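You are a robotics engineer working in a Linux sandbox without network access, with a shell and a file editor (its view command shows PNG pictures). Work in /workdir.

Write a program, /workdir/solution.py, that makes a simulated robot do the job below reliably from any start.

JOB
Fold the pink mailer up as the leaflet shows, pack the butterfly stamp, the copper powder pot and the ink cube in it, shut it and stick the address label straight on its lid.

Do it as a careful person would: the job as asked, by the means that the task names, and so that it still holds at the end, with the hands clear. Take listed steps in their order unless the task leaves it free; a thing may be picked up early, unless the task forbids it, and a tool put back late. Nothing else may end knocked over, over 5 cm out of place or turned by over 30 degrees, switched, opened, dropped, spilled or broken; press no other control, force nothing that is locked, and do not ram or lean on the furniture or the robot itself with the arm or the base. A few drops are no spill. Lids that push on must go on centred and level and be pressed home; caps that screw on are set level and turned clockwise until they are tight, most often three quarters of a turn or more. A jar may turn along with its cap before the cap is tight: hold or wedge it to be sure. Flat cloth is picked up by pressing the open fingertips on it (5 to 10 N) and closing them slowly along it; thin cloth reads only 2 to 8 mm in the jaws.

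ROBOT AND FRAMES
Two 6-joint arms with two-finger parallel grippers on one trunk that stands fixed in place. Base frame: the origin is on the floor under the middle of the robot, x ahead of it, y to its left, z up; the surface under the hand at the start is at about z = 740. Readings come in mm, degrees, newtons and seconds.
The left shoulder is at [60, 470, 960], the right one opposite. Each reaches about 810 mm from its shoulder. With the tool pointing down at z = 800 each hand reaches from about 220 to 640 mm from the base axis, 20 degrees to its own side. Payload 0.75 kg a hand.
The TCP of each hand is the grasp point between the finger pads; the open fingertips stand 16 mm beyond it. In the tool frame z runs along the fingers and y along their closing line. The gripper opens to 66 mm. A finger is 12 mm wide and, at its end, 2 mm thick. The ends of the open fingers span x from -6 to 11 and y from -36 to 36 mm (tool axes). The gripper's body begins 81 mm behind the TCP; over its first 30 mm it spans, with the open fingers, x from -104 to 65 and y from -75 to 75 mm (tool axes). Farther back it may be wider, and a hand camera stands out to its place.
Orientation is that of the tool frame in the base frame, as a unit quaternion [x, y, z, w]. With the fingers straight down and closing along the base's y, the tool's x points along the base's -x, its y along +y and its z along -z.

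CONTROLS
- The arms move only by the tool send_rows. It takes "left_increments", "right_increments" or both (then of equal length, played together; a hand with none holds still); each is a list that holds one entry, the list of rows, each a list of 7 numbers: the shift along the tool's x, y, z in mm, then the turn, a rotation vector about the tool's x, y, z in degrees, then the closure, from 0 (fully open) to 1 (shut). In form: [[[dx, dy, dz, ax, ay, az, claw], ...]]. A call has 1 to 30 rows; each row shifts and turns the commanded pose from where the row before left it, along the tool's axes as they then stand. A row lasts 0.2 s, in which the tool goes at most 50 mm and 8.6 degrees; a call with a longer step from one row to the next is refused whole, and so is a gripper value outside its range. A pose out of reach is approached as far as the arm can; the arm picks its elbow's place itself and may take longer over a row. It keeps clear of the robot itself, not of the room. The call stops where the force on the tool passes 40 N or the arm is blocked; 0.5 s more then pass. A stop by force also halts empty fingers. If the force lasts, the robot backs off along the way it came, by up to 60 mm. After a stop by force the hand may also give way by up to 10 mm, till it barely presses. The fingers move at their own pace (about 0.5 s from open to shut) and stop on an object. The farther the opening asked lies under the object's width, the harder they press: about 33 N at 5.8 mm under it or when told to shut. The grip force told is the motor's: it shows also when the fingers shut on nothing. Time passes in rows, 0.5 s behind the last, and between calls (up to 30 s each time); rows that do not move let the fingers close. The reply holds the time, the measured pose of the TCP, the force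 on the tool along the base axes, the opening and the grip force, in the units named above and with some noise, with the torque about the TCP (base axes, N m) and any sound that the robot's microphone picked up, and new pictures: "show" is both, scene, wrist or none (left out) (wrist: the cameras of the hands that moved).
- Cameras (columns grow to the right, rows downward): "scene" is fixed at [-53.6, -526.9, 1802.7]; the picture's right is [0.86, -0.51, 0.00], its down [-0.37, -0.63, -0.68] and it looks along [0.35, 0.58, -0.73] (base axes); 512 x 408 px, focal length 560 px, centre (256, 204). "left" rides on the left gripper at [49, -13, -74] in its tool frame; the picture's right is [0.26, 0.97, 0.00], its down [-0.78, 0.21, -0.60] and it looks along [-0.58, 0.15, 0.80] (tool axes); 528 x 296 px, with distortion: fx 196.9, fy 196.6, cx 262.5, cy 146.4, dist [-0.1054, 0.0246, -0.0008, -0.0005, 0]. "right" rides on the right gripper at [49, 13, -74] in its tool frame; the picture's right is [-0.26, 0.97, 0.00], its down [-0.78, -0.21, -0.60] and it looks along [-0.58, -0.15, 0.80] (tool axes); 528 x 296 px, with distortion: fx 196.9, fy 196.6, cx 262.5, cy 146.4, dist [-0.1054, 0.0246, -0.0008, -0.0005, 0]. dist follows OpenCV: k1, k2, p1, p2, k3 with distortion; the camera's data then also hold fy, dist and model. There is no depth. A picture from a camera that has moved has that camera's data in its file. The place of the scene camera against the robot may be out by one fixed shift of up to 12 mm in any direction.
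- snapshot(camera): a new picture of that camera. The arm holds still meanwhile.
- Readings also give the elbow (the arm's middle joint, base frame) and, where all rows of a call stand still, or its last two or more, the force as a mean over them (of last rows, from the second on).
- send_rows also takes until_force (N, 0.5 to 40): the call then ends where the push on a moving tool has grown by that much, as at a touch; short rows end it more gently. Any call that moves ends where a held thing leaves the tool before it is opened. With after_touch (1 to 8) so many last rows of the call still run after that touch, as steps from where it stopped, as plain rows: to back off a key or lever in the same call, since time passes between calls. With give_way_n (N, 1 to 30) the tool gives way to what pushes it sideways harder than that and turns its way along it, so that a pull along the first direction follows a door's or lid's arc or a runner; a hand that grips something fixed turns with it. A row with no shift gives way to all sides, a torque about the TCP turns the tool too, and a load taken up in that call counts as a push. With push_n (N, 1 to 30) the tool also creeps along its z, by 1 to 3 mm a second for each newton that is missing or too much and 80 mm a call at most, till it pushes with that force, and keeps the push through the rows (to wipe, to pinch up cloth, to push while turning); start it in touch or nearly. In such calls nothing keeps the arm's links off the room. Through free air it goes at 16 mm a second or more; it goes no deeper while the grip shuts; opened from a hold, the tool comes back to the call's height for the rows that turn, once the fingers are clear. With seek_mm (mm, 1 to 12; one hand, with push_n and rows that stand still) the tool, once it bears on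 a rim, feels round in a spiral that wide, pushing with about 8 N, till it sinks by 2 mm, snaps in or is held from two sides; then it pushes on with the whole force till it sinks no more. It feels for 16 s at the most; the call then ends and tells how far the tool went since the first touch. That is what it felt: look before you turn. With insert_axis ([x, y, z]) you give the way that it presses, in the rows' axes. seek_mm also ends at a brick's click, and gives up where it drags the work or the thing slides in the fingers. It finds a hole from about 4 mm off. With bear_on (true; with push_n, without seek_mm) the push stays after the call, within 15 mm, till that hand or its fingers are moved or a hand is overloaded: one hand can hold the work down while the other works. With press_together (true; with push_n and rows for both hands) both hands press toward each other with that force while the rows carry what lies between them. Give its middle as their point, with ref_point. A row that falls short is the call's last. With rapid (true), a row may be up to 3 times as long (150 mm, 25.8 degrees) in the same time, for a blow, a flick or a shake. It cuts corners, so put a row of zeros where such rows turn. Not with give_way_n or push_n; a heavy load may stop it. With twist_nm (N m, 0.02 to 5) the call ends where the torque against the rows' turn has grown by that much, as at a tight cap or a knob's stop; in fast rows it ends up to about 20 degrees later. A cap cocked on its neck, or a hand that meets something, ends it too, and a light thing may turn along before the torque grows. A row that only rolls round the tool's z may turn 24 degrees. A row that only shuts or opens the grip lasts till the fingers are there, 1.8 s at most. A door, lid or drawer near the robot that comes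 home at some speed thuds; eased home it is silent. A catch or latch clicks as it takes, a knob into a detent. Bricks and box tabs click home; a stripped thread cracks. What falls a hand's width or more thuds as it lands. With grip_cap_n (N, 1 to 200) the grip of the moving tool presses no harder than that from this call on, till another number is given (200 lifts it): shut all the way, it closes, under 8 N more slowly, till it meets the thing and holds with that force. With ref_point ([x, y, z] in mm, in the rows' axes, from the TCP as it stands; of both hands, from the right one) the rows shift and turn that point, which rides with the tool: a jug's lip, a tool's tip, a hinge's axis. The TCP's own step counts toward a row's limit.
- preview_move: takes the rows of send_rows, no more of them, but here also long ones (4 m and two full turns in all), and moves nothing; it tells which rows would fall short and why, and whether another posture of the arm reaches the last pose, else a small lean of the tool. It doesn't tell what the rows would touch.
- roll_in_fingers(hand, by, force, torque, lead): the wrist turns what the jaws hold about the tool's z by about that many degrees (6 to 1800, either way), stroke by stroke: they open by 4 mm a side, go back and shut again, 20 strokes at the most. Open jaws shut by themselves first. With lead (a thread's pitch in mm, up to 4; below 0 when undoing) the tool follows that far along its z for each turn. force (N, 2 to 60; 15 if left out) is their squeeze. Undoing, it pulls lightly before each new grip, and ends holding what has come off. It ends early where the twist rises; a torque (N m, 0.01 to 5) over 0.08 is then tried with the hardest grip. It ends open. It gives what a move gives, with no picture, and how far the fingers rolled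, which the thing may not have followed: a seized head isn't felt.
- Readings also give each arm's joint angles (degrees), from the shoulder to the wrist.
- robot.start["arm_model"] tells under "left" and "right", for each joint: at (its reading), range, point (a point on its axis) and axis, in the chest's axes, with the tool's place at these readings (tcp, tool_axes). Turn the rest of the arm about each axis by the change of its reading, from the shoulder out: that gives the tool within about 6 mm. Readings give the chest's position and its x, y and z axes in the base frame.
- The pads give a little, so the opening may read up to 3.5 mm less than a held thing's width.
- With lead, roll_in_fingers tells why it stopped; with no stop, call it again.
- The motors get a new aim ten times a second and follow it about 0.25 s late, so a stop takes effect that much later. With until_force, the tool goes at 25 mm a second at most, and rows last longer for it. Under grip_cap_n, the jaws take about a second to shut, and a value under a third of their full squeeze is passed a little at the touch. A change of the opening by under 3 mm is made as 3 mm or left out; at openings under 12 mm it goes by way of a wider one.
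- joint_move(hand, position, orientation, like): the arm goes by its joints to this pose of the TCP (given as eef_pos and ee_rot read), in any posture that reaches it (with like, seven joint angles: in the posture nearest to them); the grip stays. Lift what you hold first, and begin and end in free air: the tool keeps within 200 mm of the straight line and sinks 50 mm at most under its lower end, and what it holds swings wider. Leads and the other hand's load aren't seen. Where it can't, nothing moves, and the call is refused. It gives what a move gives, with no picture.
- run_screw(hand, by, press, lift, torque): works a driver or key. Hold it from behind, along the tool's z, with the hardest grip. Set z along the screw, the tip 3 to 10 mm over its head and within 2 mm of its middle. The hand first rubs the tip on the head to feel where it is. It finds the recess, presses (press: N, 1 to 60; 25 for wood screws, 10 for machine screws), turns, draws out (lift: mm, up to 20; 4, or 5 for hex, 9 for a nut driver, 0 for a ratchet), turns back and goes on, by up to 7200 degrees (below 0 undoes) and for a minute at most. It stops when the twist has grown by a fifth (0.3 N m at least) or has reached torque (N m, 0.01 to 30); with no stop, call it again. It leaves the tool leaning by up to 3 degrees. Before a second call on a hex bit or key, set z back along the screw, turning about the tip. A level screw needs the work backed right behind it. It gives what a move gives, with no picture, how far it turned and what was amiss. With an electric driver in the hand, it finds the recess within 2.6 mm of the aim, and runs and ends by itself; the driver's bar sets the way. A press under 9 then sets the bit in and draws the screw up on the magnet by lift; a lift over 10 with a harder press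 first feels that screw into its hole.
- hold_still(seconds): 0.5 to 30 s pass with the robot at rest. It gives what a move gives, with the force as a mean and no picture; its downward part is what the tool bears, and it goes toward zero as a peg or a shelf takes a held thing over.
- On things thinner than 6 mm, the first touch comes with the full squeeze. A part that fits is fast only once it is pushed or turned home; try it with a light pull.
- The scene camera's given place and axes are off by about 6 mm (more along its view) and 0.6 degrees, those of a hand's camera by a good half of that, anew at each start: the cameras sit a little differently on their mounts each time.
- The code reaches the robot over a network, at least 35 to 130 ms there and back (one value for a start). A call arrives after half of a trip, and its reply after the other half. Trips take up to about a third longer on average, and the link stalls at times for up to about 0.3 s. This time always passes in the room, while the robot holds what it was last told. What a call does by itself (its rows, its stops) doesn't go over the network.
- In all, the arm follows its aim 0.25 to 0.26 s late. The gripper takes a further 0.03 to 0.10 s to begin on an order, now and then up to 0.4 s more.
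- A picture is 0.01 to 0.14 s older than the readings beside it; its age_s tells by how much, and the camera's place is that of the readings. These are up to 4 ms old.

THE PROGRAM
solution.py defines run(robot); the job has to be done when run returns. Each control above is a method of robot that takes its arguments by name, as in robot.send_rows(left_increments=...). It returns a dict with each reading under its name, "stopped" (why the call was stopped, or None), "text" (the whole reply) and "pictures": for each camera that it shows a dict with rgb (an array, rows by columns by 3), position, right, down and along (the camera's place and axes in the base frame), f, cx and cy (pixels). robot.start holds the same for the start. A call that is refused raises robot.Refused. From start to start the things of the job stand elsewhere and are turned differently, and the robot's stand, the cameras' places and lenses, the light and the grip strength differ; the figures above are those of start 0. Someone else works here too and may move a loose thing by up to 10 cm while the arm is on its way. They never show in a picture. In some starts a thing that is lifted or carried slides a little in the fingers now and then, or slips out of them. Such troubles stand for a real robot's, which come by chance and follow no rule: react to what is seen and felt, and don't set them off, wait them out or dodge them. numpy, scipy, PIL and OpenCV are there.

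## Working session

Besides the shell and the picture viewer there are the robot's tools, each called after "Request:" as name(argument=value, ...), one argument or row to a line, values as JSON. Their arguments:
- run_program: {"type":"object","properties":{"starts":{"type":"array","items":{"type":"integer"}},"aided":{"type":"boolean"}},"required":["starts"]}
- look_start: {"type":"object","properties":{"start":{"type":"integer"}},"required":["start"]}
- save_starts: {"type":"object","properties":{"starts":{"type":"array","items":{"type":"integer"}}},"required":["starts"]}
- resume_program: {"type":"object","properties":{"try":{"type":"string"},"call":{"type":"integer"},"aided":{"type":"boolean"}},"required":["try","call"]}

Start 0 reads:
t: 0.0
left_eef_pos: [367.5, 455.2, 974.4]
left_ee_rot: [0.001, 1.0, 0.001, -0.004]
left_wrist_force: [-0.6, 0.1, -0.6]
left_torque: [0.02, 0.02, 0.0]
left_gripper_width: 65.9
left_gripper_force: 0.0
left_joint angles: [2.8, -6.8, 0.0, 114.3, -0.1, 73.0, 2.7]
left_elbow: [84.0, 468.9, 1265.0]
right_eef_pos: [290.0, -0.3, 1039.9]
right_ee_rot: [-0.001, 1.0, -0.007, -0.004]
right_wrist_force: [-1.0, -1.7, -1.3]
right_torque: [0.08, -0.06, -0.01]
right_gripper_width: 65.9
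right_gripper_force: 0.0
right_joint angles: [63.9, 40.6, 0.0, 31.9, 0.0, 108.5, 63.8]
right_elbow: [166.0, -253.9, 1149.1]
chest position: [0.2, -0.1, 959.9]
chest axes: [[1.0, 0.0, 0.0], [0.0, 1.0, 0.0], [0.0, 0.0, 1.0]]
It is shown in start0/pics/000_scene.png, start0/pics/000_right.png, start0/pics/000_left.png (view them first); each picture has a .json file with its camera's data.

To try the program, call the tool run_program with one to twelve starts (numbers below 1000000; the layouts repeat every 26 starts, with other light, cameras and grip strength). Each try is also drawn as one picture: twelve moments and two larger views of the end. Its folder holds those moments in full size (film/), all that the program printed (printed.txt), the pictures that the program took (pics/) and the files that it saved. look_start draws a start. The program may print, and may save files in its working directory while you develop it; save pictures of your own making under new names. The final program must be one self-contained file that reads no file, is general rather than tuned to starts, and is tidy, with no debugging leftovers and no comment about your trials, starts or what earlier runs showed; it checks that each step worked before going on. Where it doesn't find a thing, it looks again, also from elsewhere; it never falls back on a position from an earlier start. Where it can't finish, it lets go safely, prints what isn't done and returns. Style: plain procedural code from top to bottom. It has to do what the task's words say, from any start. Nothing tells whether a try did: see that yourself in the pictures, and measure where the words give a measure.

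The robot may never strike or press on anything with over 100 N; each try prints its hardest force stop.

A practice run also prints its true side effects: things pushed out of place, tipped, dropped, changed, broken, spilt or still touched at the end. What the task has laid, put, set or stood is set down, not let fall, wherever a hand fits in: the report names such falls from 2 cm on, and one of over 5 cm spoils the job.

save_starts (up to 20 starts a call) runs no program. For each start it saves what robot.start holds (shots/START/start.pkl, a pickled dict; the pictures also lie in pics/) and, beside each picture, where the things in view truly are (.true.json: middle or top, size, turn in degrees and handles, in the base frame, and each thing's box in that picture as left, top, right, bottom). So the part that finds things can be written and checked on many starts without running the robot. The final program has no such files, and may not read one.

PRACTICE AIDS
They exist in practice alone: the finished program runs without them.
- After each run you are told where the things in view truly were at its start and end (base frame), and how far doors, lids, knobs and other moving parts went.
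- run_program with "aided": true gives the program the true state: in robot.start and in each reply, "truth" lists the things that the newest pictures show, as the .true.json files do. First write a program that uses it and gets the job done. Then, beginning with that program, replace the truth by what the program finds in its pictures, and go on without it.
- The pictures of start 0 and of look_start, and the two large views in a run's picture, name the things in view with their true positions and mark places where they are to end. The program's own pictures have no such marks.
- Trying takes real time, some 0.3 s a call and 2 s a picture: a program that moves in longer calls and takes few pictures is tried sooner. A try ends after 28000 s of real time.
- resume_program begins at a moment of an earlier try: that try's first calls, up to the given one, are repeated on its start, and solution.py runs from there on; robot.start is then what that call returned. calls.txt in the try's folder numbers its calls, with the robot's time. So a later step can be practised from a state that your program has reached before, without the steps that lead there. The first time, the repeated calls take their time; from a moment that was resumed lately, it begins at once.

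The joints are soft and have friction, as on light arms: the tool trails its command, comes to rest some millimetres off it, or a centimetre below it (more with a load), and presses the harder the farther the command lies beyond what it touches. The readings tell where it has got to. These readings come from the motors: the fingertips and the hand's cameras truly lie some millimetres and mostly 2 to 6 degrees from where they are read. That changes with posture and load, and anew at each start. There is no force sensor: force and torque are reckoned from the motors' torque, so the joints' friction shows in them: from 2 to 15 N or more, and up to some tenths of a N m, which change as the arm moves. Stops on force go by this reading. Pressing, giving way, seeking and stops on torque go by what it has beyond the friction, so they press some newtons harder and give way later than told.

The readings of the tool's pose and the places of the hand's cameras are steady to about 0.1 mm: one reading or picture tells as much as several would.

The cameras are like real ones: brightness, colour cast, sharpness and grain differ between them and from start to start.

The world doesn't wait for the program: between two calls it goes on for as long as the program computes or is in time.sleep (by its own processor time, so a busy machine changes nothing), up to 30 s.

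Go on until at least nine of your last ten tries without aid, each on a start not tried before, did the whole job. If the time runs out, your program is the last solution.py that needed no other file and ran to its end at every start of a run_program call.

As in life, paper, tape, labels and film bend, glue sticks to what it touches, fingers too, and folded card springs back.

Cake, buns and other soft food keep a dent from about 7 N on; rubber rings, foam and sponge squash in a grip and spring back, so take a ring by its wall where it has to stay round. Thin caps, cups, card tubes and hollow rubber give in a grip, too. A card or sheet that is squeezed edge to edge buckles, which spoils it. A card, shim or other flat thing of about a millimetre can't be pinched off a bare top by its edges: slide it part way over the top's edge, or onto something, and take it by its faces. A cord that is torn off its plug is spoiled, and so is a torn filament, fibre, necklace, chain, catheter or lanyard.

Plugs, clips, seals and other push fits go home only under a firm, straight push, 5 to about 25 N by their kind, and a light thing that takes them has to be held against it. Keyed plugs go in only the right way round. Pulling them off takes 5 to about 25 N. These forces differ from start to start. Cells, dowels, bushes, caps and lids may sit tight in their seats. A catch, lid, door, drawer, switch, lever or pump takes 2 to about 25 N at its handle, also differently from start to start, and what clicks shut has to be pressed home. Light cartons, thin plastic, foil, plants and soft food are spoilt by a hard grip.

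```bash
cd /workdir; ls -laR . | head -50; for f in start0/pics/*.json; do echo $f; cat $f; echo; done; nproc; free -g; python3 -c "import numpy, scipy, cv2, PIL; print(numpy.__version__, scipy.__version__, cv2.__version__, PIL.__version__)"
```

```text
.:
total 16
drwxr-xr-x  4 agent agent 4096 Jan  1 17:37 .
drwxr-xr-x 22 root  root  4096 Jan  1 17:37 ..
drwxr-xr-x  2 agent agent 4096 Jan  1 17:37 pics
drwxr-xr-x  3 agent agent 4096 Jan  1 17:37 start0

./pics:
total 8
drwxr-xr-x 2 agent agent 4096 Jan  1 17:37 .
drwxr-xr-x 4 agent agent 4096 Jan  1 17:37 ..

./start0:
total 12
drwxr-xr-x 3 agent agent 4096 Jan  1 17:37 .
drwxr-xr-x 4 agent agent 4096 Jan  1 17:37 ..
drwxr-xr-x 2 agent agent 4096 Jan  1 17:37 pics

./start0/pics:
total 764
drwxr-xr-x 2 agent agent   4096 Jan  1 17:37 .
drwxr-xr-x 3 agent agent   4096 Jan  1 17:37 ..
-rw-r--r-- 1 agent agent    275 Jan  1  1970 000_left.json
-rw-r--r-- 1 agent agent 215642 Jan  1  1970 000_left.png
-rw-r--r-- 1 agent agent    276 Jan  1  1970 000_right.json
-rw-r--r-- 1 agent agent 226038 Jan  1  1970 000_right.png
-rw-r--r-- 1 agent agent    196 Jan  1  1970 000_scene.json
-rw-r--r-- 1 agent agent 312953 Jan  1  1970 000_scene.png
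start0/pics/000_left.json
{"position": [320.3, 443.3, 1048.7], "right": [-0.2547, 0.967, 0.0031], "down": [0.7814, 0.2039, 0.5898], "along": [0.5697, 0.1527, -0.8076], "f": 196.9, "cx": 262.5, "cy": 146.4, "fy": 196.6, "dist": [-0.1054, 0.0246, -0.0008, -0.0005, 0], "model": "radial", "age_s": 0.037}
start0/pics/000_right.json
{"position": [241.7, 13.3, 1113.5], "right": [0.2542, 0.967, -0.0158], "down": [0.7802, -0.1953, 0.5943], "along": [0.5716, -0.1634, -0.8041], "f": 196.9, "cx": 262.5, "cy": 146.4, "fy": 196.6, "dist": [-0.1054, 0.0246, -0.0008, -0.0005, 0], "model": "radial", "age_s": 0.041}
start0/pics/000_scene.json
{"position": [-53.6, -526.9, 1802.7], "right": [0.8593, -0.5114, 0.0], "down": [-0.3747, -0.6296, -0.6805], "along": [0.348, 0.5848, -0.7327], "f": 560.5, "cx": 256.0, "cy": 204.0, "age_s": 0.045}
2
               total        used        free      shared  buff/cache   available
Mem:               3           0           3           0           0           3
Swap:              0           0           0
2.3.5 1.16.1 4.12.0 12.3.0
```

View /workdir/start0/pics/000_scene.png

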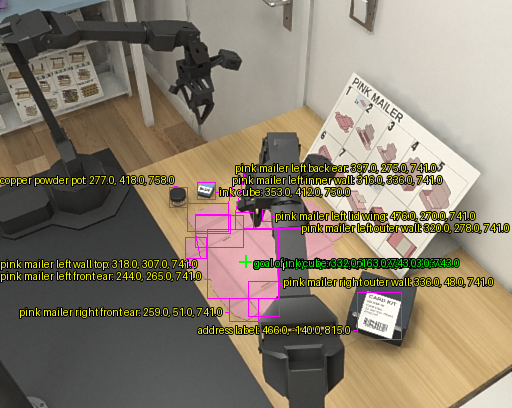

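View /workdir/start0/pics/000_right.png

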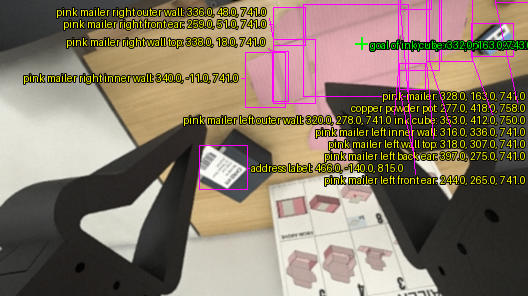

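View /workdir/start0/pics/000_left.png

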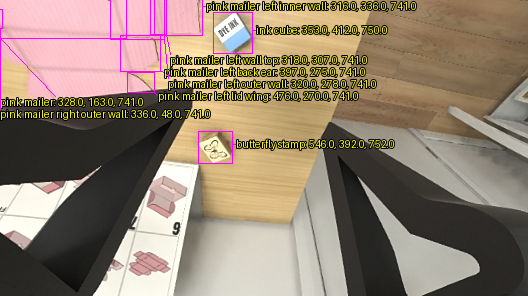

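Request:
save_starts(
  starts=[0,1,2,3,4,5,6,7,8,9,10,11,12],
)

```text
shots/0: start.pkl, pics/000_scene.true.json, pics/000_right.true.json, pics/000_left.true.json
shots/1: start.pkl, pics/000_scene.true.json, pics/000_right.true.json, pics/000_left.true.json
shots/2: start.pkl, pics/000_scene.true.json, pics/000_right.true.json, pics/000_left.true.json
shots/3: start.pkl, pics/000_scene.true.json, pics/000_right.true.json, pics/000_left.true.json
shots/4: start.pkl, pics/000_scene.true.json, pics/000_right.true.json, pics/000_left.true.json
shots/5: start.pkl, pics/000_scene.true.json, pics/000_right.true.json, pics/000_left.true.json
shots/6: start.pkl, pics/000_scene.true.json, pics/000_right.true.json, pics/000_left.true.json
shots/7: start.pkl, pics/000_scene.true.json, pics/000_right.true.json, pics/000_left.true.json
shots/8: start.pkl, pics/000_scene.true.json, pics/000_right.true.json, pics/000_left.true.json
shots/9: start.pkl, pics/000_scene.true.json, pics/000_right.true.json, pics/000_left.true.json
shots/10: start.pkl, pics/000_scene.true.json, pics/000_right.true.json, pics/000_left.true.json
shots/11: start.pkl, pics/000_scene.true.json, pics/000_right.true.json, pics/000_left.true.json
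shots/12: start.pkl, pics/000_scene.true.json, pics/000_right.true.json, pics/000_left.true.json
```

```bash
cd /workdir; ls -R shots/0; for f in shots/0/pics/*.true.json; do echo $f; cat $f; echo; done; python3 -c "
import pickle
d=pickle.load(open('shots/0/start.pkl','rb'))
for k,v in d.items():
    if k=='pictures':
        for c,p in v.items(): print(c,{a:(b if a!='rgb' else b.shape) for a,b in p.items()})
    else: print(k,':',v)
"
```

```text
shots/0:
pics
start.pkl

shots/0/pics:
000_left.json
000_left.png
000_left.true.json
000_right.json
000_right.png
000_right.true.json
000_scene.json
000_scene.png
000_scene.true.json
shots/0/pics/000_left.true.json
{"time_s": 0.0, "things": [{"name": "pink mailer", "centre": [328.0, 163.0, 741.0], "size": [176.0, 103.0, 3.0], "yaw": -86.0, "tilt": 0, "foot_top_z": [740.0, 743.0], "box": [-16, -10, 126, 38]}, {"name": "butterfly stamp", "centre": [546.0, 392.0, 752.0], "size": [50.0, 40.0, 24.0], "yaw": 32.0, "tilt": 0, "foot_top_z": [740.0, 764.0], "box": [198, 131, 232, 163]}, {"name": "pink mailer inside", "top": [332.0, 163.0, 743.0], "size": [132.0, 76.0], "yaw": -86.0}, {"name": "copper powder pot", "centre": [277.0, 418.0, 758.0], "size": [44.0, 44.0, 36.0], "yaw": -10.0, "tilt": 0, "foot_top_z": [740.0, 776.0]}, {"name": "ink cube", "centre": [353.0, 412.0, 750.0], "size": [36.0, 36.0, 21.0], "yaw": 131.0, "tilt": 0, "foot_top_z": [740.0, 761.0], "box": [213, 12, 252, 53]}, {"name": "address label", "centre": [466.0, -140.0, 815.0], "size": [70.0, 90.0, 0.0], "yaw": -53.0, "tilt": 0, "foot_top_z": [814.0, 816.0]}, {"name": "pink mailer left inner wall", "centre": [316.0, 336.0, 741.0], "handles": [[315.0, 355.0, 741.0]], "moves": "turns", "axis": [1.0, 0.07, 0.0], "pivot": [318.0, 311.0, 741.0], "now": -0.0, "shut_open":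 [90.0, 0.0], "box": [154, -12, 202, 35]}, {"name": "pink mailer left wall top", "centre": [318.0, 307.0, 741.0], "moves": "turns", "axis": [1.0, 0.07, 0.0], "pivot": [318.0, 304.0, 741.0], "now": -0.0, "shut_open": [90.0, 0.0], "box": [150, -10, 166, 34]}, {"name": "pink mailer left back ear", "centre": [397.0, 275.0, 741.0], "handles": [[392.0, 292.0, 741.0]], "moves": "turns", "axis": [1.0, 0.07, 0.0], "pivot": [401.0, 253.0, 741.0], "now": 0.0, "shut_open": [90.0, 0.0], "box": [120, 35, 160, 71]}, {"name": "pink mailer left outer wall", "centre": [320.0, 278.0, 741.0], "moves": "turns", "axis": [1.0, 0.07, 0.0], "pivot": [322.0, 251.0, 741.0], "now": -0.0, "shut_open": [90.0, 0.0], "box": [110, -10, 164, 39]}, {"name": "pink mailer right inner wall", "centre": [340.0, -11.0, 741.0], "handles": [[342.0, -29.0, 741.0]], "moves": "turns", "axis": [-1.0, -0.07, 0.0], "pivot": [338.0, 15.0, 741.0], "now": -0.0, "shut_open": [90.0, 0.0]}, {"name": "pink mailer right wall top", "centre": [338.0, 18.0, 741.0], "moves": "turns", "axis": [-1.0, -0.07, 0.0], "pivot": [338.0, 22.0, 741.0], "now": -0.0, "shut_open": [90.0, 0.0]}, {"name": "pink mailer right front ear", "centre": [259.0, 51.0, 741.0], "handles": [[264.0, 34.0, 741.0]], "moves": "turns", "axis": [-1.0, -0.07, 0.0], "pivot": [255.0, 73.0, 741.0], "now": -0.0, "shut_open": [90.0, 0.0]}, {"name": "pink mailer right outer wall", "centre": [336.0, 48.0, 741.0], "moves": "turns", "axis": [-1.0, -0.07, 0.0], "pivot": [334.0, 75.0, 741.0], "now": -0.0, "shut_open": [90.0, 0.0], "box": [-13, 9, 2, 28]}, {"name": "pink mailer left lid wing", "centre": [476.0, 270.0, 741.0], "handles": [[486.0, 287.0, 741.0]], "moves": "turns", "axis": [1.0, 0.07, 0.0], "pivot": [475.0, 250.0, 741.0], "now": 0.0, "shut_open": [90.0, 0.0], "box":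 [127, 72, 154, 92]}, {"name": "pink mailer left front ear", "centre": [244.0, 265.0, 741.0], "handles": [[247.0, 282.0, 741.0]], "moves": "turns", "axis": [1.0, 0.07, 0.0], "pivot": [244.0, 242.0, 741.0], "now": -0.0, "shut_open": [90.0, 0.0]}]}
shots/0/pics/000_right.true.json
{"time_s": 0.0, "things": [{"name": "pink mailer", "centre": [328.0, 163.0, 741.0], "size": [176.0, 103.0, 3.0], "yaw": -86.0, "tilt": 0, "foot_top_z": [740.0, 743.0], "box": [303, 4, 408, 96]}, {"name": "butterfly stamp", "centre": [546.0, 392.0, 752.0], "size": [50.0, 40.0, 24.0], "yaw": 32.0, "tilt": 0, "foot_top_z": [740.0, 764.0]}, {"name": "pink mailer inside", "top": [332.0, 163.0, 743.0], "size": [132.0, 76.0], "yaw": -86.0}, {"name": "copper powder pot", "centre": [277.0, 418.0, 758.0], "size": [44.0, 44.0, 36.0], "yaw": -10.0, "tilt": 0, "foot_top_z": [740.0, 776.0], "box": [495, -9, 539, 2]}, {"name": "ink cube", "centre": [353.0, 412.0, 750.0], "size": [36.0, 36.0, 21.0], "yaw": 131.0, "tilt": 0, "foot_top_z": [740.0, 761.0], "box": [471, 23, 513, 56]}, {"name": "address label", "centre": [466.0, -140.0, 815.0], "size": [70.0, 90.0, 0.0], "yaw": -53.0, "tilt": 0, "foot_top_z": [814.0, 816.0], "box": [199, 145, 247, 189]}, {"name": "pink mailer left inner wall", "centre": [316.0, 336.0, 741.0], "handles": [[315.0, 355.0, 741.0]], "moves": "turns", "axis": [1.0, 0.07, 0.0], "pivot": [318.0, 311.0, 741.0], "now": -0.0, "shut_open": [90.0, 0.0], "box": [429, -6, 472, 61]}, {"name": "pink mailer left wall top", "centre": [318.0, 307.0, 741.0], "moves": "turns", "axis": [1.0, 0.07, 0.0], "pivot": [318.0, 304.0, 741.0], "now": -0.0, "shut_open": [90.0, 0.0], "box": [426, -1, 441, 61]}, {"name": "pink mailer left back ear", "centre": [397.0, 275.0, 741.0], "handles": [[392.0, 292.0, 741.0]],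 "moves": "turns", "axis": [1.0, 0.07, 0.0], "pivot": [401.0, 253.0, 741.0], "now": 0.0, "shut_open": [90.0, 0.0], "box": [399, 63, 425, 89]}, {"name": "pink mailer left outer wall", "centre": [320.0, 278.0, 741.0], "moves": "turns", "axis": [1.0, 0.07, 0.0], "pivot": [322.0, 251.0, 741.0], "now": -0.0, "shut_open": [90.0, 0.0], "box": [398, -4, 439, 70]}, {"name": "pink mailer right inner wall", "centre": [340.0, -11.0, 741.0], "handles": [[342.0, -29.0, 741.0]], "moves": "turns", "axis": [-1.0, -0.07, 0.0], "pivot": [338.0, 15.0, 741.0], "now": -0.0, "shut_open": [90.0, 0.0], "box": [245, 52, 285, 107]}, {"name": "pink mailer right wall top", "centre": [338.0, 18.0, 741.0], "moves": "turns", "axis": [-1.0, -0.07, 0.0], "pivot": [338.0, 22.0, 741.0], "now": -0.0, "shut_open": [90.0, 0.0], "box": [272, 51, 288, 101]}, {"name": "pink mailer right front ear", "centre": [259.0, 51.0, 741.0], "handles": [[264.0, 34.0, 741.0]], "moves": "turns", "axis": [-1.0, -0.07, 0.0], "pivot": [255.0, 73.0, 741.0], "now": -0.0, "shut_open": [90.0, 0.0], "box": [273, 7, 305, 45]}, {"name": "pink mailer right outer wall", "centre": [336.0, 48.0, 741.0], "moves": "turns", "axis": [-1.0, -0.07, 0.0], "pivot": [334.0, 75.0, 741.0], "now": -0.0, "shut_open": [90.0, 0.0], "box": [273, 39, 315, 103]}, {"name": "pink mailer left lid wing", "centre": [476.0, 270.0, 741.0], "handles": [[486.0, 287.0, 741.0]], "moves": "turns", "axis": [1.0, 0.07, 0.0], "pivot": [475.0, 250.0, 741.0], "now": 0.0, "shut_open": [90.0, 0.0]}, {"name": "pink mailer left front ear", "centre": [244.0, 265.0, 741.0], "handles": [[247.0, 282.0, 741.0]], "moves": "turns", "axis": [1.0, 0.07, 0.0], "pivot": [244.0, 242.0, 741.0], "now": -0.0, "shut_open": [90.0, 0.0], "box": [400, -8, 431, 9]}]}
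shots/0/pics/000_scene.true.json
{"time_s": 0.0, "things": [{"name": "pink mailer", "centre": [328.0, 163.0, 741.0], "size": [176.0, 103.0, 3.0], "yaw": -86.0, "tilt": 0, "foot_top_z": [740.0, 743.0], "box": [207, 229, 278, 298]}, {"name": "butterfly stamp", "centre": [546.0, 392.0, 752.0], "size": [50.0, 40.0, 24.0], "yaw": 32.0, "tilt": 0, "foot_top_z": [740.0, 764.0]}, {"name": "pink mailer inside", "top": [332.0, 163.0, 743.0], "size": [132.0, 76.0], "yaw": -86.0}, {"name": "copper powder pot", "centre": [277.0, 418.0, 758.0], "size": [44.0, 44.0, 36.0], "yaw": -10.0, "tilt": 0, "foot_top_z": [740.0, 776.0], "box": [169, 187, 187, 207]}, {"name": "ink cube", "centre": [353.0, 412.0, 750.0], "size": [36.0, 36.0, 21.0], "yaw": 131.0, "tilt": 0, "foot_top_z": [740.0, 761.0], "box": [197, 182, 215, 199]}, {"name": "address label", "centre": [466.0, -140.0, 815.0], "size": [70.0, 90.0, 0.0], "yaw": -53.0, "tilt": 0, "foot_top_z": [814.0, 816.0], "box": [357, 292, 401, 339]}, {"name": "pink mailer left inner wall", "centre": [316.0, 336.0, 741.0], "handles": [[315.0, 355.0, 741.0]], "moves": "turns", "axis": [1.0, 0.07, 0.0], "pivot": [318.0, 311.0, 741.0], "now": -0.0, "shut_open": [90.0, 0.0], "box": [187, 203, 228, 231]}, {"name": "pink mailer left wall top", "centre": [318.0, 307.0, 741.0], "moves": "turns", "axis": [1.0, 0.07, 0.0], "pivot": [318.0, 304.0, 741.0], "now": -0.0, "shut_open": [90.0, 0.0], "box": [195, 214, 230, 233]}, {"name": "pink mailer left back ear", "centre": [397.0, 275.0, 741.0], "handles": [[392.0, 292.0, 741.0]], "moves": "turns", "axis": [1.0, 0.07, 0.0], "pivot": [401.0, 253.0, 741.0], "now": 0.0, "shut_open": [90.0, 0.0], "box": [235, 212, 253, 229]}, {"name": "pink mailer left outer wall", "centre": [320.0, 278.0, 741.0], "moves": "turns",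 "axis": [1.0, 0.07, 0.0], "pivot": [322.0, 251.0, 741.0], "now": -0.0, "shut_open": [90.0, 0.0], "box": [195, 215, 243, 247]}, {"name": "pink mailer right inner wall", "centre": [340.0, -11.0, 741.0], "handles": [[342.0, -29.0, 741.0]], "moves": "turns", "axis": [-1.0, -0.07, 0.0], "pivot": [338.0, 15.0, 741.0], "now": -0.0, "shut_open": [90.0, 0.0]}, {"name": "pink mailer right wall top", "centre": [338.0, 18.0, 741.0], "moves": "turns", "axis": [-1.0, -0.07, 0.0], "pivot": [338.0, 22.0, 741.0], "now": -0.0, "shut_open": [90.0, 0.0]}, {"name": "pink mailer right front ear", "centre": [259.0, 51.0, 741.0], "handles": [[264.0, 34.0, 741.0]], "moves": "turns", "axis": [-1.0, -0.07, 0.0], "pivot": [255.0, 73.0, 741.0], "now": -0.0, "shut_open": [90.0, 0.0], "box": [229, 298, 258, 321]}, {"name": "pink mailer right outer wall", "centre": [336.0, 48.0, 741.0], "moves": "turns", "axis": [-1.0, -0.07, 0.0], "pivot": [334.0, 75.0, 741.0], "now": -0.0, "shut_open": [90.0, 0.0], "box": [248, 281, 279, 316]}, {"name": "pink mailer left lid wing", "centre": [476.0, 270.0, 741.0], "handles": [[486.0, 287.0, 741.0]], "moves": "turns", "axis": [1.0, 0.07, 0.0], "pivot": [475.0, 250.0, 741.0], "now": 0.0, "shut_open": [90.0, 0.0], "box": [262, 209, 271, 221]}, {"name": "pink mailer left front ear", "centre": [244.0, 265.0, 741.0], "handles": [[247.0, 282.0, 741.0]], "moves": "turns", "axis": [1.0, 0.07, 0.0], "pivot": [244.0, 242.0, 741.0], "now": -0.0, "shut_open": [90.0, 0.0], "box": [185, 237, 206, 258]}]}
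stopped : None
text : t: 0.0
left_eef_pos: [367.5, 455.2, 974.4]
left_ee_rot: [0.001, 1.0, 0.001, -0.004]
left_wrist_force: [-0.6, 0.1, -0.6]
left_torque: [0.02, 0.02, 0.0]
left_gripper_width: 65.9
left_gripper_force: 0.0
left_joint angles: [2.8, -6.8, 0.0, 114.3, -0.1, 73.0, 2.7]
left_elbow: [84.0, 468.9, 1265.0]
right_eef_pos: [290.0, -0.3, 1039.9]
right_ee_rot: [-0.001, 1.0, -0.007, -0.004]
right_wrist_force: [-1.0, -1.7, -1.3]
right_torque: [0.08, -0.06, -0.01]
right_gripper_width: 65.9
right_gripper_force: 0.0
right_joint angles: [63.9, 40.6, 0.0, 31.9, 0.0, 108.5, 63.8]
right_elbow: [166.0, -253.9, 1149.1]
chest position: [0.2, -0.1, 959.9]
chest axes: [[1.0, 0.0, 0.0], [0.0, 1.0, 0.0], [0.0, 0.0, 1.0]]
t : 0.0
left_eef_pos : [367.5, 455.2, 974.4]
left_ee_rot : [0.001, 1.0, 0.001, -0.004]
left_wrist_force : [-0.6, 0.1, -0.6]
left_torque : [0.02, 0.02, 0.0]
left_gripper_width : 65.9
left_gripper_force : 0.0
left_joint angles : [2.8, -6.8, 0.0, 114.3, -0.1, 73.0, 2.7]
left_elbow : [84.0, 468.9, 1265.0]
right_eef_pos : [290.0, -0.3, 1039.9]
right_ee_rot : [-0.001, 1.0, -0.007, -0.004]
right_wrist_force : [-1.0, -1.7, -1.3]
right_torque : [0.08, -0.06, -0.01]
right_gripper_width : 65.9
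right_gripper_force : 0.0
right_joint angles : [63.9, 40.6, 0.0, 31.9, 0.0, 108.5, 63.8]
right_elbow : [166.0, -253.9, 1149.1]
chest position : [0.2, -0.1, 959.9]
chest axes : [[1.0, 0.0, 0.0], [0.0, 1.0, 0.0], [0.0, 0.0, 1.0]]
scene {'position': array([ -53.6, -526.9, 1802.7]), 'right': array([ 0.8593, -0.5114,  0.    ]), 'down': array([-0.3747, -0.6296, -0.6805]), 'along': array([ 0.348 ,  0.5848, -0.7327]), 'f': 560.5, 'cx': 256.0, 'cy': 204.0, 'age_s': 0.045, 'rgb': (408, 512, 3)}
right {'position': array([ 241.7,   13.3, 1113.5]), 'right': array([ 0.2542,  0.967 , -0.0158]), 'down': array([ 0.7802, -0.1953,  0.5943]), 'along': array([ 0.5716, -0.1634, -0.8041]), 'f': 196.9, 'cx': 262.5, 'cy': 146.4, 'fy': 196.6, 'dist': array([-0.1054,  0.0246, -0.0008, -0.0005,  0.    ]), 'model': 'radial', 'age_s': 0.041, 'rgb': (296, 528, 3)}
left {'position': array([ 320.3,  443.3, 1048.7]), 'right': array([-0.2547,  0.967 ,  0.0031]), 'down': array([0.7814, 0.2039, 0.5898]), 'along': array([ 0.5697,  0.1527, -0.8076]), 'f': 196.9, 'cx': 262.5, 'cy': 146.4, 'fy': 196.6, 'dist': array([-0.1054,  0.0246, -0.0008, -0.0005,  0.    ]), 'model': 'radial', 'age_s': 0.037, 'rgb': (296, 528, 3)}
arm_model : {'left': {'at': [2.8, -6.76, 0.0, 114.31, -0.06, 73.01, 2.68], 'range': [[-175.0, 175.0], [-104.0, 70.0], [0.0, 0.0], [2.0, 178.0], [-175.0, 175.0], [-105.0, 126.0], [-175.0, 175.0]], 'point': [[60.0, 470.0, -48.1], [60.0, 470.0, 0.0], [60.0, 470.0, 0.0], [83.8, 468.8, 304.9], [274.3, 459.5, 244.6], [369.5, 454.8, 214.5], [368.5, 455.0, 109.7]], 'axis': [[0.0, 0.0, -1.0], [0.0489, 0.9988, 0.0], [0.0, 0.0, 0.0], [0.0489, 0.9988, 0.0], [-0.9523, 0.0466, 0.3015], [0.0492, 0.9988, 0.0009], [0.0097, -0.0014, 1.0]], 'slides': [False, False, False, False, False, False, False], 'tcp': [367.6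, 455.1, 14.7], 'tool_axes': [[-1.0, 0.0016, 0.0089], [0.0016, 1.0, 0.0014], [-0.0089, 0.0014, -1.0]]}, 'right': {'at': [63.91, 40.55, 0.0, 31.89, 0.02, 108.48, 63.79], 'range': [[-175.0, 175.0], [-104.0, 70.0], [0.0, 0.0], [2.0, 178.0], [-175.0, 175.0], [-105.0, 126.0], [-175.0, 175.0]], 'point': [[60.0, -470.0, -48.0], [60.0, -470.0, 0.0], [60.0, -470.0, 0.0], [165.7, -254.2, 189.2], [249.5, -82.9, 249.6], [291.5, 2.7, 279.7], [290.7, 1.2, 175.0]], 'axis': [[0.0, 0.0, 1.0], [-0.8981, 0.4398, 0.0], [0.0, 0.0, 0.0], [-0.8981, 0.4398, 0.0], [0.4193, 0.8563, 0.3017], [-0.8982, 0.4397, 0.0004], [-0.0074, -0.0143, -0.9999]], 'slides': [False, False, False, False, False, False, False], 'tcp': [290.0, -0.2, 80.0], 'tool_axes': [[-1.0, -0.0013, 0.0066], [-0.0014, 0.9999, -0.0143], [-0.0066, -0.0143, -0.9999]]}}
```

Request:
save_starts(
  starts=[13,14,15,16,17,18,19,20,21,22,23,24,25],
)

```text
shots/13: start.pkl, pics/000_scene.true.json, pics/000_right.true.json, pics/000_left.true.json
shots/14: start.pkl, pics/000_scene.true.json, pics/000_right.true.json, pics/000_left.true.json
shots/15: start.pkl, pics/000_scene.true.json, pics/000_right.true.json, pics/000_left.true.json
shots/16: start.pkl, pics/000_scene.true.json, pics/000_right.true.json, pics/000_left.true.json
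shots/17: start.pkl, pics/000_scene.true.json, pics/000_right.true.json, pics/000_left.true.json
shots/18: start.pkl, pics/000_scene.true.json, pics/000_right.true.json, pics/000_left.true.json
shots/19: start.pkl, pics/000_scene.true.json, pics/000_right.true.json, pics/000_left.true.json
shots/20: start.pkl, pics/000_scene.true.json, pics/000_right.true.json, pics/000_left.true.json
shots/21: start.pkl, pics/000_scene.true.json, pics/000_right.true.json, pics/000_left.true.json
shots/22: start.pkl, pics/000_scene.true.json, pics/000_right.true.json, pics/000_left.true.json
shots/23: start.pkl, pics/000_scene.true.json, pics/000_right.true.json, pics/000_left.true.json
shots/24: start.pkl, pics/000_scene.true.json, pics/000_right.true.json, pics/000_left.true.json
shots/25: start.pkl, pics/000_scene.true.json, pics/000_right.true.json, pics/000_left.true.json
```

```bash
cd /workdir; mkdir -p tmp; cat > tmp/mont.py <<'E'
import pickle, numpy as np, cv2, json
from PIL import Image
for k in range(3):
    ims=[]
    for s in range(k*9,k*9+9):
        if s<26:
            d=pickle.load(open(f'shots/{s}/start.pkl','rb'))
            im=d['scene']['rgb'].copy()
            cv2.putText(im,str(s),(5,25),0,1,(255,255,0),2)
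        else: im=np.zeros_like(ims[0])
        ims.append(im)
    Image.fromarray(np.vstack([np.hstack(ims[i*3:i*3+3]) for i in range(3)])).save(f'tmp/m{k}.png')
for s in range(26):
    t=json.load(open(f'shots/{s}/pics/000_scene.true.json'))['things']
    print(s)
    for x in t:
        if 'size' in x: print('   ',x['name'],x.get('centre',x.get('top')),x['size'],x['yaw'],x.get('tilt'))
    d=pickle.load(open(f'shots/{s}/start.pkl','rb'))
    print('    ',d['left_eef_pos'],d['right_eef_pos'],d['scene']['position'],d['chest position'])
E
python3 tmp/mont.py
```

```text
Traceback (most recent call last):
  File "/workdir/tmp/mont.py", line 8, in <module>
    im=d['scene']['rgb'].copy()
       ~^^^^^^^^^
KeyError: 'scene'
```

```bash
cd /workdir; sed -i "s/d\['scene'\]/d['pictures']['scene']/g" tmp/mont.py; python3 tmp/mont.py
```

```text
0
    pink mailer [328.0, 163.0, 741.0] [176.0, 103.0, 3.0] -86.0 0
    butterfly stamp [546.0, 392.0, 752.0] [50.0, 40.0, 24.0] 32.0 0
    pink mailer inside [332.0, 163.0, 743.0] [132.0, 76.0] -86.0 None
    copper powder pot [277.0, 418.0, 758.0] [44.0, 44.0, 36.0] -10.0 0
    ink cube [353.0, 412.0, 750.0] [36.0, 36.0, 21.0] 131.0 0
    address label [466.0, -140.0, 815.0] [70.0, 90.0, 0.0] -53.0 0
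     [367.5, 455.2, 974.4] [290.0, -0.3, 1039.9] [ -53.6 -526.9 1802.7] [0.2, -0.1, 959.9]
1
    pink mailer [357.0, -11.0, 741.0] [176.0, 103.0, 3.0] -63.0 0
    butterfly stamp [574.0, 283.0, 752.0] [50.0, 40.0, 24.0] 64.0 0
    pink mailer inside [360.0, -9.0, 743.0] [132.0, 76.0] -63.0 None
    copper powder pot [419.0, 319.0, 758.0] [44.0, 44.0, 36.0] -157.0 0
    ink cube [307.0, 289.0, 750.0] [36.0, 36.0, 21.0] 61.0 0
    address label [432.0, -408.0, 815.0] [70.0, 90.0, 0.0] -91.0 0
     [311.4, 169.4, 1059.2] [286.2, -43.7, 949.2] [ 127.5  665.9 1398.7] [-0.1, -0.1, 960.0]
2
    pink mailer [354.0, 160.0, 741.0] [176.0, 103.0, 3.0] -115.0 0
    butterfly stamp [561.0, 366.0, 752.0] [50.0, 40.0, 24.0] -155.0 0
    pink mailer inside [358.0, 158.0, 743.0] [132.0, 76.0] -115.0 None
    copper powder pot [362.0, 470.0, 758.0] [44.0, 44.0, 36.0] 43.0 0
    ink cube [326.0, 383.0, 750.0] [36.0, 36.0, 21.0] 35.0 0
    address label [344.0, -286.0, 815.0] [70.0, 90.0, 0.0] -90.0 0
     [336.2, 470.7, 1041.5] [289.3, 5.6, 948.5] [ 196.4 -601.8 1487.8] [0.2, -0.2, 960.0]
3
    pink mailer [334.0, 90.0, 741.0] [176.0, 103.0, 3.0] -117.0 0
    butterfly stamp [308.0, 331.0, 752.0] [50.0, 40.0, 24.0] 8.0 0
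    pink mailer inside [338.0, 88.0, 743.0] [132.0, 76.0] -117.0 None
    copper powder pot [473.0, 387.0, 758.0] [44.0, 44.0, 36.0] -101.0 0
    ink cube [511.0, 316.0, 750.0] [36.0, 36.0, 21.0] -158.0 0
    address label [561.0, -263.0, 815.0] [70.0, 90.0, 0.0] -81.0 0
     [357.8, 276.1, 985.7] [353.5, 1.8, 968.8] [ -69.  -405.7 1573.1] [0.0, 0.1, 959.9]
4
    pink mailer [389.0, 39.0, 741.0] [176.0, 103.0, 3.0] -69.0 0
    butterfly stamp [601.0, 392.0, 752.0] [50.0, 40.0, 24.0] 26.0 0
    pink mailer inside [393.0, 40.0, 743.0] [132.0, 76.0] -69.0 None
    copper powder pot [349.0, 332.0, 758.0] [44.0, 44.0, 36.0] -75.0 0
    ink cube [505.0, 496.0, 750.0] [36.0, 36.0, 21.0] 10.0 0
    address label [425.0, -275.0, 815.0] [70.0, 90.0, 0.0] -61.0 0
     [410.6, 314.1, 1058.9] [286.3, -45.0, 1053.4] [ -40.2 1085.8 1526.6] [-0.0, -0.1, 960.1]
5
    pink mailer [389.0, 17.0, 741.0] [176.0, 103.0, 3.0] -90.0 0
    butterfly stamp [602.0, 315.0, 752.0] [50.0, 40.0, 24.0] -46.0 0
    pink mailer inside [393.0, 17.0, 743.0] [132.0, 76.0] -90.0 None
    copper powder pot [434.0, 269.0, 758.0] [44.0, 44.0, 36.0] 44.0 0
    ink cube [339.0, 267.0, 750.0] [36.0, 36.0, 21.0] 86.0 0
    address label [443.0, -284.0, 815.0] [70.0, 90.0, 0.0] -119.0 0
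     [422.5, 254.6, 993.2] [288.1, -36.2, 1047.0] [ 244.4 -619.9 1469. ] [0.1, -0.1, 959.9]
6
    pink mailer [362.0, -18.0, 741.0] [176.0, 103.0, 3.0] -76.0 0
    butterfly stamp [448.0, 296.0, 752.0] [50.0, 40.0, 24.0] -160.0 0
    pink mailer inside [366.0, -17.0, 743.0] [132.0, 76.0] -76.0 None
    copper powder pot [429.0, 412.0, 758.0] [44.0, 44.0, 36.0] -177.0 0
    ink cube [312.0, 316.0, 750.0] [36.0, 36.0, 21.0] -143.0 0
    address label [393.0, -330.0, 815.0] [70.0, 90.0, 0.0] -79.0 0
     [418.5, 344.3, 978.5] [347.8, -65.6, 988.5] [ 206.4 -685.7 1388.8] [-0.1, 0.1, 960.1]
7
    pink mailer [360.0, 17.0, 741.0] [176.0, 103.0, 3.0] 120.0 0
    butterfly stamp [434.0, 386.0, 752.0] [50.0, 40.0, 24.0] -65.0 0
    pink mailer inside [356.0, 15.0, 743.0] [132.0, 76.0] 120.0 None
    copper powder pot [304.0, 289.0, 758.0] [44.0, 44.0, 36.0] 84.0 0
    ink cube [406.0, 283.0, 750.0] [36.0, 36.0, 21.0] 16.0 0
    address label [497.0, -285.0, 815.0] [70.0, 90.0, 0.0] -89.0 0
     [394.5, 266.2, 1042.8] [289.1, -13.8, 1001.0] [-227.6 1302.9 1754.3] [0.0, 0.0, 959.9]
8
    pink mailer [292.0, -75.0, 741.0] [176.0, 103.0, 3.0] -89.0 0
    butterfly stamp [440.0, 152.0, 752.0] [50.0, 40.0, 24.0] -25.0 0
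    pink mailer inside [296.0, -75.0, 743.0] [132.0, 76.0] -89.0 None
    copper powder pot [488.0, 248.0, 758.0] [44.0, 44.0, 36.0] 5.0 0
    ink cube [299.0, 207.0, 750.0] [36.0, 36.0, 21.0] -150.0 0
    address label [441.0, -305.0, 815.0] [70.0, 90.0, 0.0] -112.0 0
     [366.7, 201.6, 1038.1] [326.1, -138.3, 994.5] [-332.1 -718.8 2167.6] [-0.1, -0.2, 959.8]
9
    pink mailer [362.0, 10.0, 741.0] [176.0, 103.0, 3.0] -125.0 0
    butterfly stamp [284.0, 213.0, 752.0] [50.0, 40.0, 24.0] -16.0 0
    pink mailer inside [365.0, 8.0, 743.0] [132.0, 76.0] -125.0 None
    copper powder pot [428.0, 344.0, 758.0] [44.0, 44.0, 36.0] 57.0 0
    ink cube [426.0, 271.0, 750.0] [36.0, 36.0, 21.0] 23.0 0
    address label [463.0, -254.0, 815.0] [70.0, 90.0, 0.0] -120.0 0
     [405.8, 298.3, 988.0] [287.2, -38.2, 949.0] [ 203.2 -613.1 1440.8] [-0.1, -0.2, 960.0]
10
    pink mailer [316.0, -63.0, 741.0] [176.0, 103.0, 3.0] -88.0 0
    butterfly stamp [586.0, 356.0, 752.0] [50.0, 40.0, 24.0] -90.0 0
    pink mailer inside [320.0, -63.0, 743.0] [132.0, 76.0] -88.0 None
    copper powder pot [471.0, 275.0, 758.0] [44.0, 44.0, 36.0] -93.0 0
    ink cube [518.0, 415.0, 750.0] [36.0, 36.0, 21.0] 48.0 0
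    address label [407.0, -310.0, 815.0] [70.0, 90.0, 0.0] -114.0 0
     [354.2, 285.8, 1016.2] [285.2, -53.7, 1045.5] [ 176.1  -62.9 1787.6] [0.1, -0.0, 960.0]
11
    pink mailer [346.0, -3.0, 741.0] [176.0, 103.0, 3.0] -83.0 0
    butterfly stamp [357.0, 434.0, 752.0] [50.0, 40.0, 24.0] -20.0 0
    pink mailer inside [350.0, -3.0, 743.0] [132.0, 76.0] -83.0 None
    copper powder pot [487.0, 203.0, 758.0] [44.0, 44.0, 36.0] 89.0 0
    ink cube [504.0, 373.0, 750.0] [36.0, 36.0, 21.0] -10.0 0
    address label [486.0, -287.0, 815.0] [70.0, 90.0, 0.0] -86.0 0
     [354.2, 222.6, 1049.7] [288.5, -31.0, 1069.8] [ 206.3 -604.4 1480. ] [0.1, -0.0, 959.9]
12
    pink mailer [393.0, -30.0, 741.0] [176.0, 103.0, 3.0] -83.0 0
    butterfly stamp [516.0, 293.0, 752.0] [50.0, 40.0, 24.0] -97.0 0
    pink mailer inside [397.0, -29.0, 743.0] [132.0, 76.0] -83.0 None
    copper powder pot [411.0, 291.0, 758.0] [44.0, 44.0, 36.0] -75.0 0
    ink cube [626.0, 372.0, 750.0] [36.0, 36.0, 21.0] 13.0 0
    address label [594.0, -343.0, 815.0] [70.0, 90.0, 0.0] -129.0 0
     [354.7, 221.9, 1064.6] [345.5, -77.5, 1007.0] [ 201.9   93.8 1805.9] [-0.0, 0.1, 959.9]
13
    pink mailer [365.0, 93.0, 741.0] [176.0, 103.0, 3.0] -110.0 0
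    butterfly stamp [443.0, 388.0, 752.0] [50.0, 40.0, 24.0] -125.0 0
    pink mailer inside [368.0, 92.0, 743.0] [132.0, 76.0] -110.0 None
    copper powder pot [535.0, 223.0, 758.0] [44.0, 44.0, 36.0] 39.0 0
    ink cube [344.0, 403.0, 750.0] [36.0, 36.0, 21.0] -111.0 0
    address label [472.0, -217.0, 815.0] [70.0, 90.0, 0.0] -102.0 0
     [406.6, 334.8, 1073.5] [289.4, -23.7, 1064.9] [ 215.2 -657.1 1337.9] [0.1, -0.1, 960.0]
14
    pink mailer [333.0, -14.0, 741.0] [176.0, 103.0, 3.0] -76.0 0
    butterfly stamp [352.0, 253.0, 752.0] [50.0, 40.0, 24.0] 50.0 0
    pink mailer inside [337.0, -13.0, 743.0] [132.0, 76.0] -76.0 None
    copper powder pot [432.0, 247.0, 758.0] [44.0, 44.0, 36.0] -67.0 0
    ink cube [522.0, 238.0, 750.0] [36.0, 36.0, 21.0] -45.0 0
    address label [514.0, -321.0, 815.0] [70.0, 90.0, 0.0] -128.0 0
     [425.3, 276.5, 1001.9] [341.7, -92.6, 974.2] [ 204.1 -770.9 1335.7] [0.0, -0.0, 960.1]
15
    pink mailer [421.0, 45.0, 741.0] [176.0, 103.0, 3.0] 79.0 0
    butterfly stamp [502.0, 407.0, 752.0] [50.0, 40.0, 24.0] -88.0 0
    pink mailer inside [417.0, 45.0, 743.0] [132.0, 76.0] 79.0 None
    copper powder pot [574.0, 299.0, 758.0] [44.0, 44.0, 36.0] -32.0 0
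    ink cube [477.0, 340.0, 750.0] [36.0, 36.0, 21.0] 164.0 0
    address label [346.0, -294.0, 815.0] [70.0, 90.0, 0.0] -66.0 0
     [343.2, 239.1, 1052.9] [286.6, -44.8, 1052.1] [ 101.2 -725.6 1240.2] [-0.0, -0.1, 960.1]
16
    pink mailer [285.0, -89.0, 741.0] [176.0, 103.0, 3.0] -92.0 0
    butterfly stamp [455.0, 141.0, 752.0] [50.0, 40.0, 24.0] -155.0 0
    pink mailer inside [289.0, -89.0, 743.0] [132.0, 76.0] -92.0 None
    copper powder pot [325.0, 283.0, 758.0] [44.0, 44.0, 36.0] 96.0 0
    ink cube [526.0, 238.0, 750.0] [36.0, 36.0, 21.0] 178.0 0
    address label [413.0, -360.0, 815.0] [70.0, 90.0, 0.0] -123.0 0
     [378.0, 178.8, 994.1] [332.3, -122.0, 990.6] [ 177.8   14.7 1740.7] [0.0, 0.0, 960.0]
17
    pink mailer [403.0, 100.0, 741.0] [176.0, 103.0, 3.0] -71.0 0
    butterfly stamp [487.0, 354.0, 752.0] [50.0, 40.0, 24.0] -22.0 0
    pink mailer inside [407.0, 102.0, 743.0] [132.0, 76.0] -71.0 None
    copper powder pot [536.0, 500.0, 758.0] [44.0, 44.0, 36.0] -21.0 0
    ink cube [600.0, 364.0, 750.0] [36.0, 36.0, 21.0] 102.0 0
    address label [403.0, -245.0, 815.0] [70.0, 90.0, 0.0] -74.0 0
     [296.8, 346.3, 1033.7] [289.0, -17.9, 1018.0] [  59.9 1091.3 1620.1] [0.1, -0.1, 960.0]
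18
    pink mailer [341.0, 54.0, 741.0] [176.0, 103.0, 3.0] -76.0 0
    butterfly stamp [546.0, 306.0, 752.0] [50.0, 40.0, 24.0] 96.0 0
    pink mailer inside [345.0, 55.0, 743.0] [132.0, 76.0] -76.0 None
    copper powder pot [276.0, 349.0, 758.0] [44.0, 44.0, 36.0] 39.0 0
    ink cube [347.0, 440.0, 750.0] [36.0, 36.0, 21.0] 133.0 0
    address label [376.0, -312.0, 815.0] [70.0, 90.0, 0.0] -88.0 0
     [412.1, 358.6, 1036.9] [349.8, -52.8, 1014.8] [ 103.2  779.7 1392.5] [0.0, -0.0, 960.0]
19
    pink mailer [303.0, 123.0, 741.0] [176.0, 103.0, 3.0] -113.0 0
    butterfly stamp [346.0, 401.0, 752.0] [50.0, 40.0, 24.0] 148.0 0
    pink mailer inside [307.0, 122.0, 743.0] [132.0, 76.0] -113.0 None
    copper powder pot [551.0, 281.0, 758.0] [44.0, 44.0, 36.0] -150.0 0
    ink cube [292.0, 492.0, 750.0] [36.0, 36.0, 21.0] 126.0 0
    address label [429.0, -179.0, 815.0] [70.0, 90.0, 0.0] -91.0 0
     [315.3, 344.4, 1069.4] [289.5, 10.2, 978.7] [ -25.5 -347.1 1558. ] [-0.1, -0.2, 960.1]
20
    pink mailer [323.0, 1.0, 741.0] [176.0, 103.0, 3.0] -108.0 0
    butterfly stamp [508.0, 224.0, 752.0] [50.0, 40.0, 24.0] 14.0 0
    pink mailer inside [327.0, -1.0, 743.0] [132.0, 76.0] -108.0 None
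    copper powder pot [314.0, 324.0, 758.0] [44.0, 44.0, 36.0] -38.0 0
    ink cube [510.0, 157.0, 750.0] [36.0, 36.0, 21.0] -155.0 0
    address label [414.0, -374.0, 815.0] [70.0, 90.0, 0.0] -90.0 0
     [365.8, 202.8, 1050.9] [342.7, -86.5, 1011.1] [-133.7  412.5 1473.4] [0.2, 0.1, 960.2]
21
    pink mailer [343.0, 31.0, 741.0] [176.0, 103.0, 3.0] -78.0 0
    butterfly stamp [629.0, 341.0, 752.0] [50.0, 40.0, 24.0] 94.0 0
    pink mailer inside [347.0, 32.0, 743.0] [132.0, 76.0] -78.0 None
    copper powder pot [465.0, 287.0, 758.0] [44.0, 44.0, 36.0] -36.0 0
    ink cube [377.0, 374.0, 750.0] [36.0, 36.0, 21.0] 95.0 0
    address label [509.0, -224.0, 815.0] [70.0, 90.0, 0.0] -108.0 0
     [351.1, 335.6, 1080.5] [285.7, -50.6, 1040.3] [ 213.1 -558.7 1474.8] [-0.1, -0.2, 960.0]
22
    pink mailer [332.0, 89.0, 741.0] [176.0, 103.0, 3.0] -122.0 0
    butterfly stamp [531.0, 355.0, 752.0] [50.0, 40.0, 24.0] 36.0 0
    pink mailer inside [336.0, 87.0, 743.0] [132.0, 76.0] -122.0 None
    copper powder pot [339.0, 298.0, 758.0] [44.0, 44.0, 36.0] -120.0 0
    ink cube [413.0, 411.0, 750.0] [36.0, 36.0, 21.0] 118.0 0
    address label [361.0, -252.0, 815.0] [70.0, 90.0, 0.0] -82.0 0
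     [360.8, 324.0, 1021.8] [290.0, 5.6, 1044.7] [ -19.7 -578.  1859.3] [-0.1, -0.1, 960.1]
23
    pink mailer [332.0, -33.0, 741.0] [176.0, 103.0, 3.0] -118.0 0
    butterfly stamp [455.0, 206.0, 752.0] [50.0, 40.0, 24.0] 76.0 0
    pink mailer inside [335.0, -35.0, 743.0] [132.0, 76.0] -118.0 None
    copper powder pot [380.0, 243.0, 758.0] [44.0, 44.0, 36.0] -6.0 0
    ink cube [293.0, 287.0, 750.0] [36.0, 36.0, 21.0] -74.0 0
    address label [508.0, -315.0, 815.0] [70.0, 90.0, 0.0] -87.0 0
     [461.5, 329.2, 1002.4] [281.7, -68.1, 1035.4] [  -5.6 -971.7 1575.3] [-0.0, -0.2, 960.0]
24
    pink mailer [360.0, 85.0, 741.0] [176.0, 103.0, 3.0] -100.0 0
    butterfly stamp [550.0, 427.0, 752.0] [50.0, 40.0, 24.0] 30.0 0
    pink mailer inside [364.0, 84.0, 743.0] [132.0, 76.0] -100.0 None
    copper powder pot [325.0, 487.0, 758.0] [44.0, 44.0, 36.0] 79.0 0
    ink cube [522.0, 275.0, 750.0] [36.0, 36.0, 21.0] -141.0 0
    address label [497.0, -205.0, 815.0] [70.0, 90.0, 0.0] -122.0 0
     [312.8, 389.0, 1041.4] [352.6, -23.9, 991.7] [ -72.  1079.6 1527.7] [-0.1, -0.1, 959.9]
25
    pink mailer [395.0, 111.0, 741.0] [176.0, 103.0, 3.0] -91.0 0
    butterfly stamp [514.0, 367.0, 752.0] [50.0, 40.0, 24.0] 3.0 0
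    pink mailer inside [399.0, 111.0, 743.0] [132.0, 76.0] -91.0 None
    copper powder pot [324.0, 429.0, 758.0] [44.0, 44.0, 36.0] -89.0 0
    ink cube [441.0, 399.0, 750.0] [36.0, 36.0, 21.0] 68.0 0
    address label [551.0, -149.0, 815.0] [70.0, 90.0, 0.0] -95.0 0
     [352.0, 438.2, 1075.2] [287.5, 32.3, 947.9] [-171.2  955.  1533.4] [-0.0, -0.1, 959.7]
```

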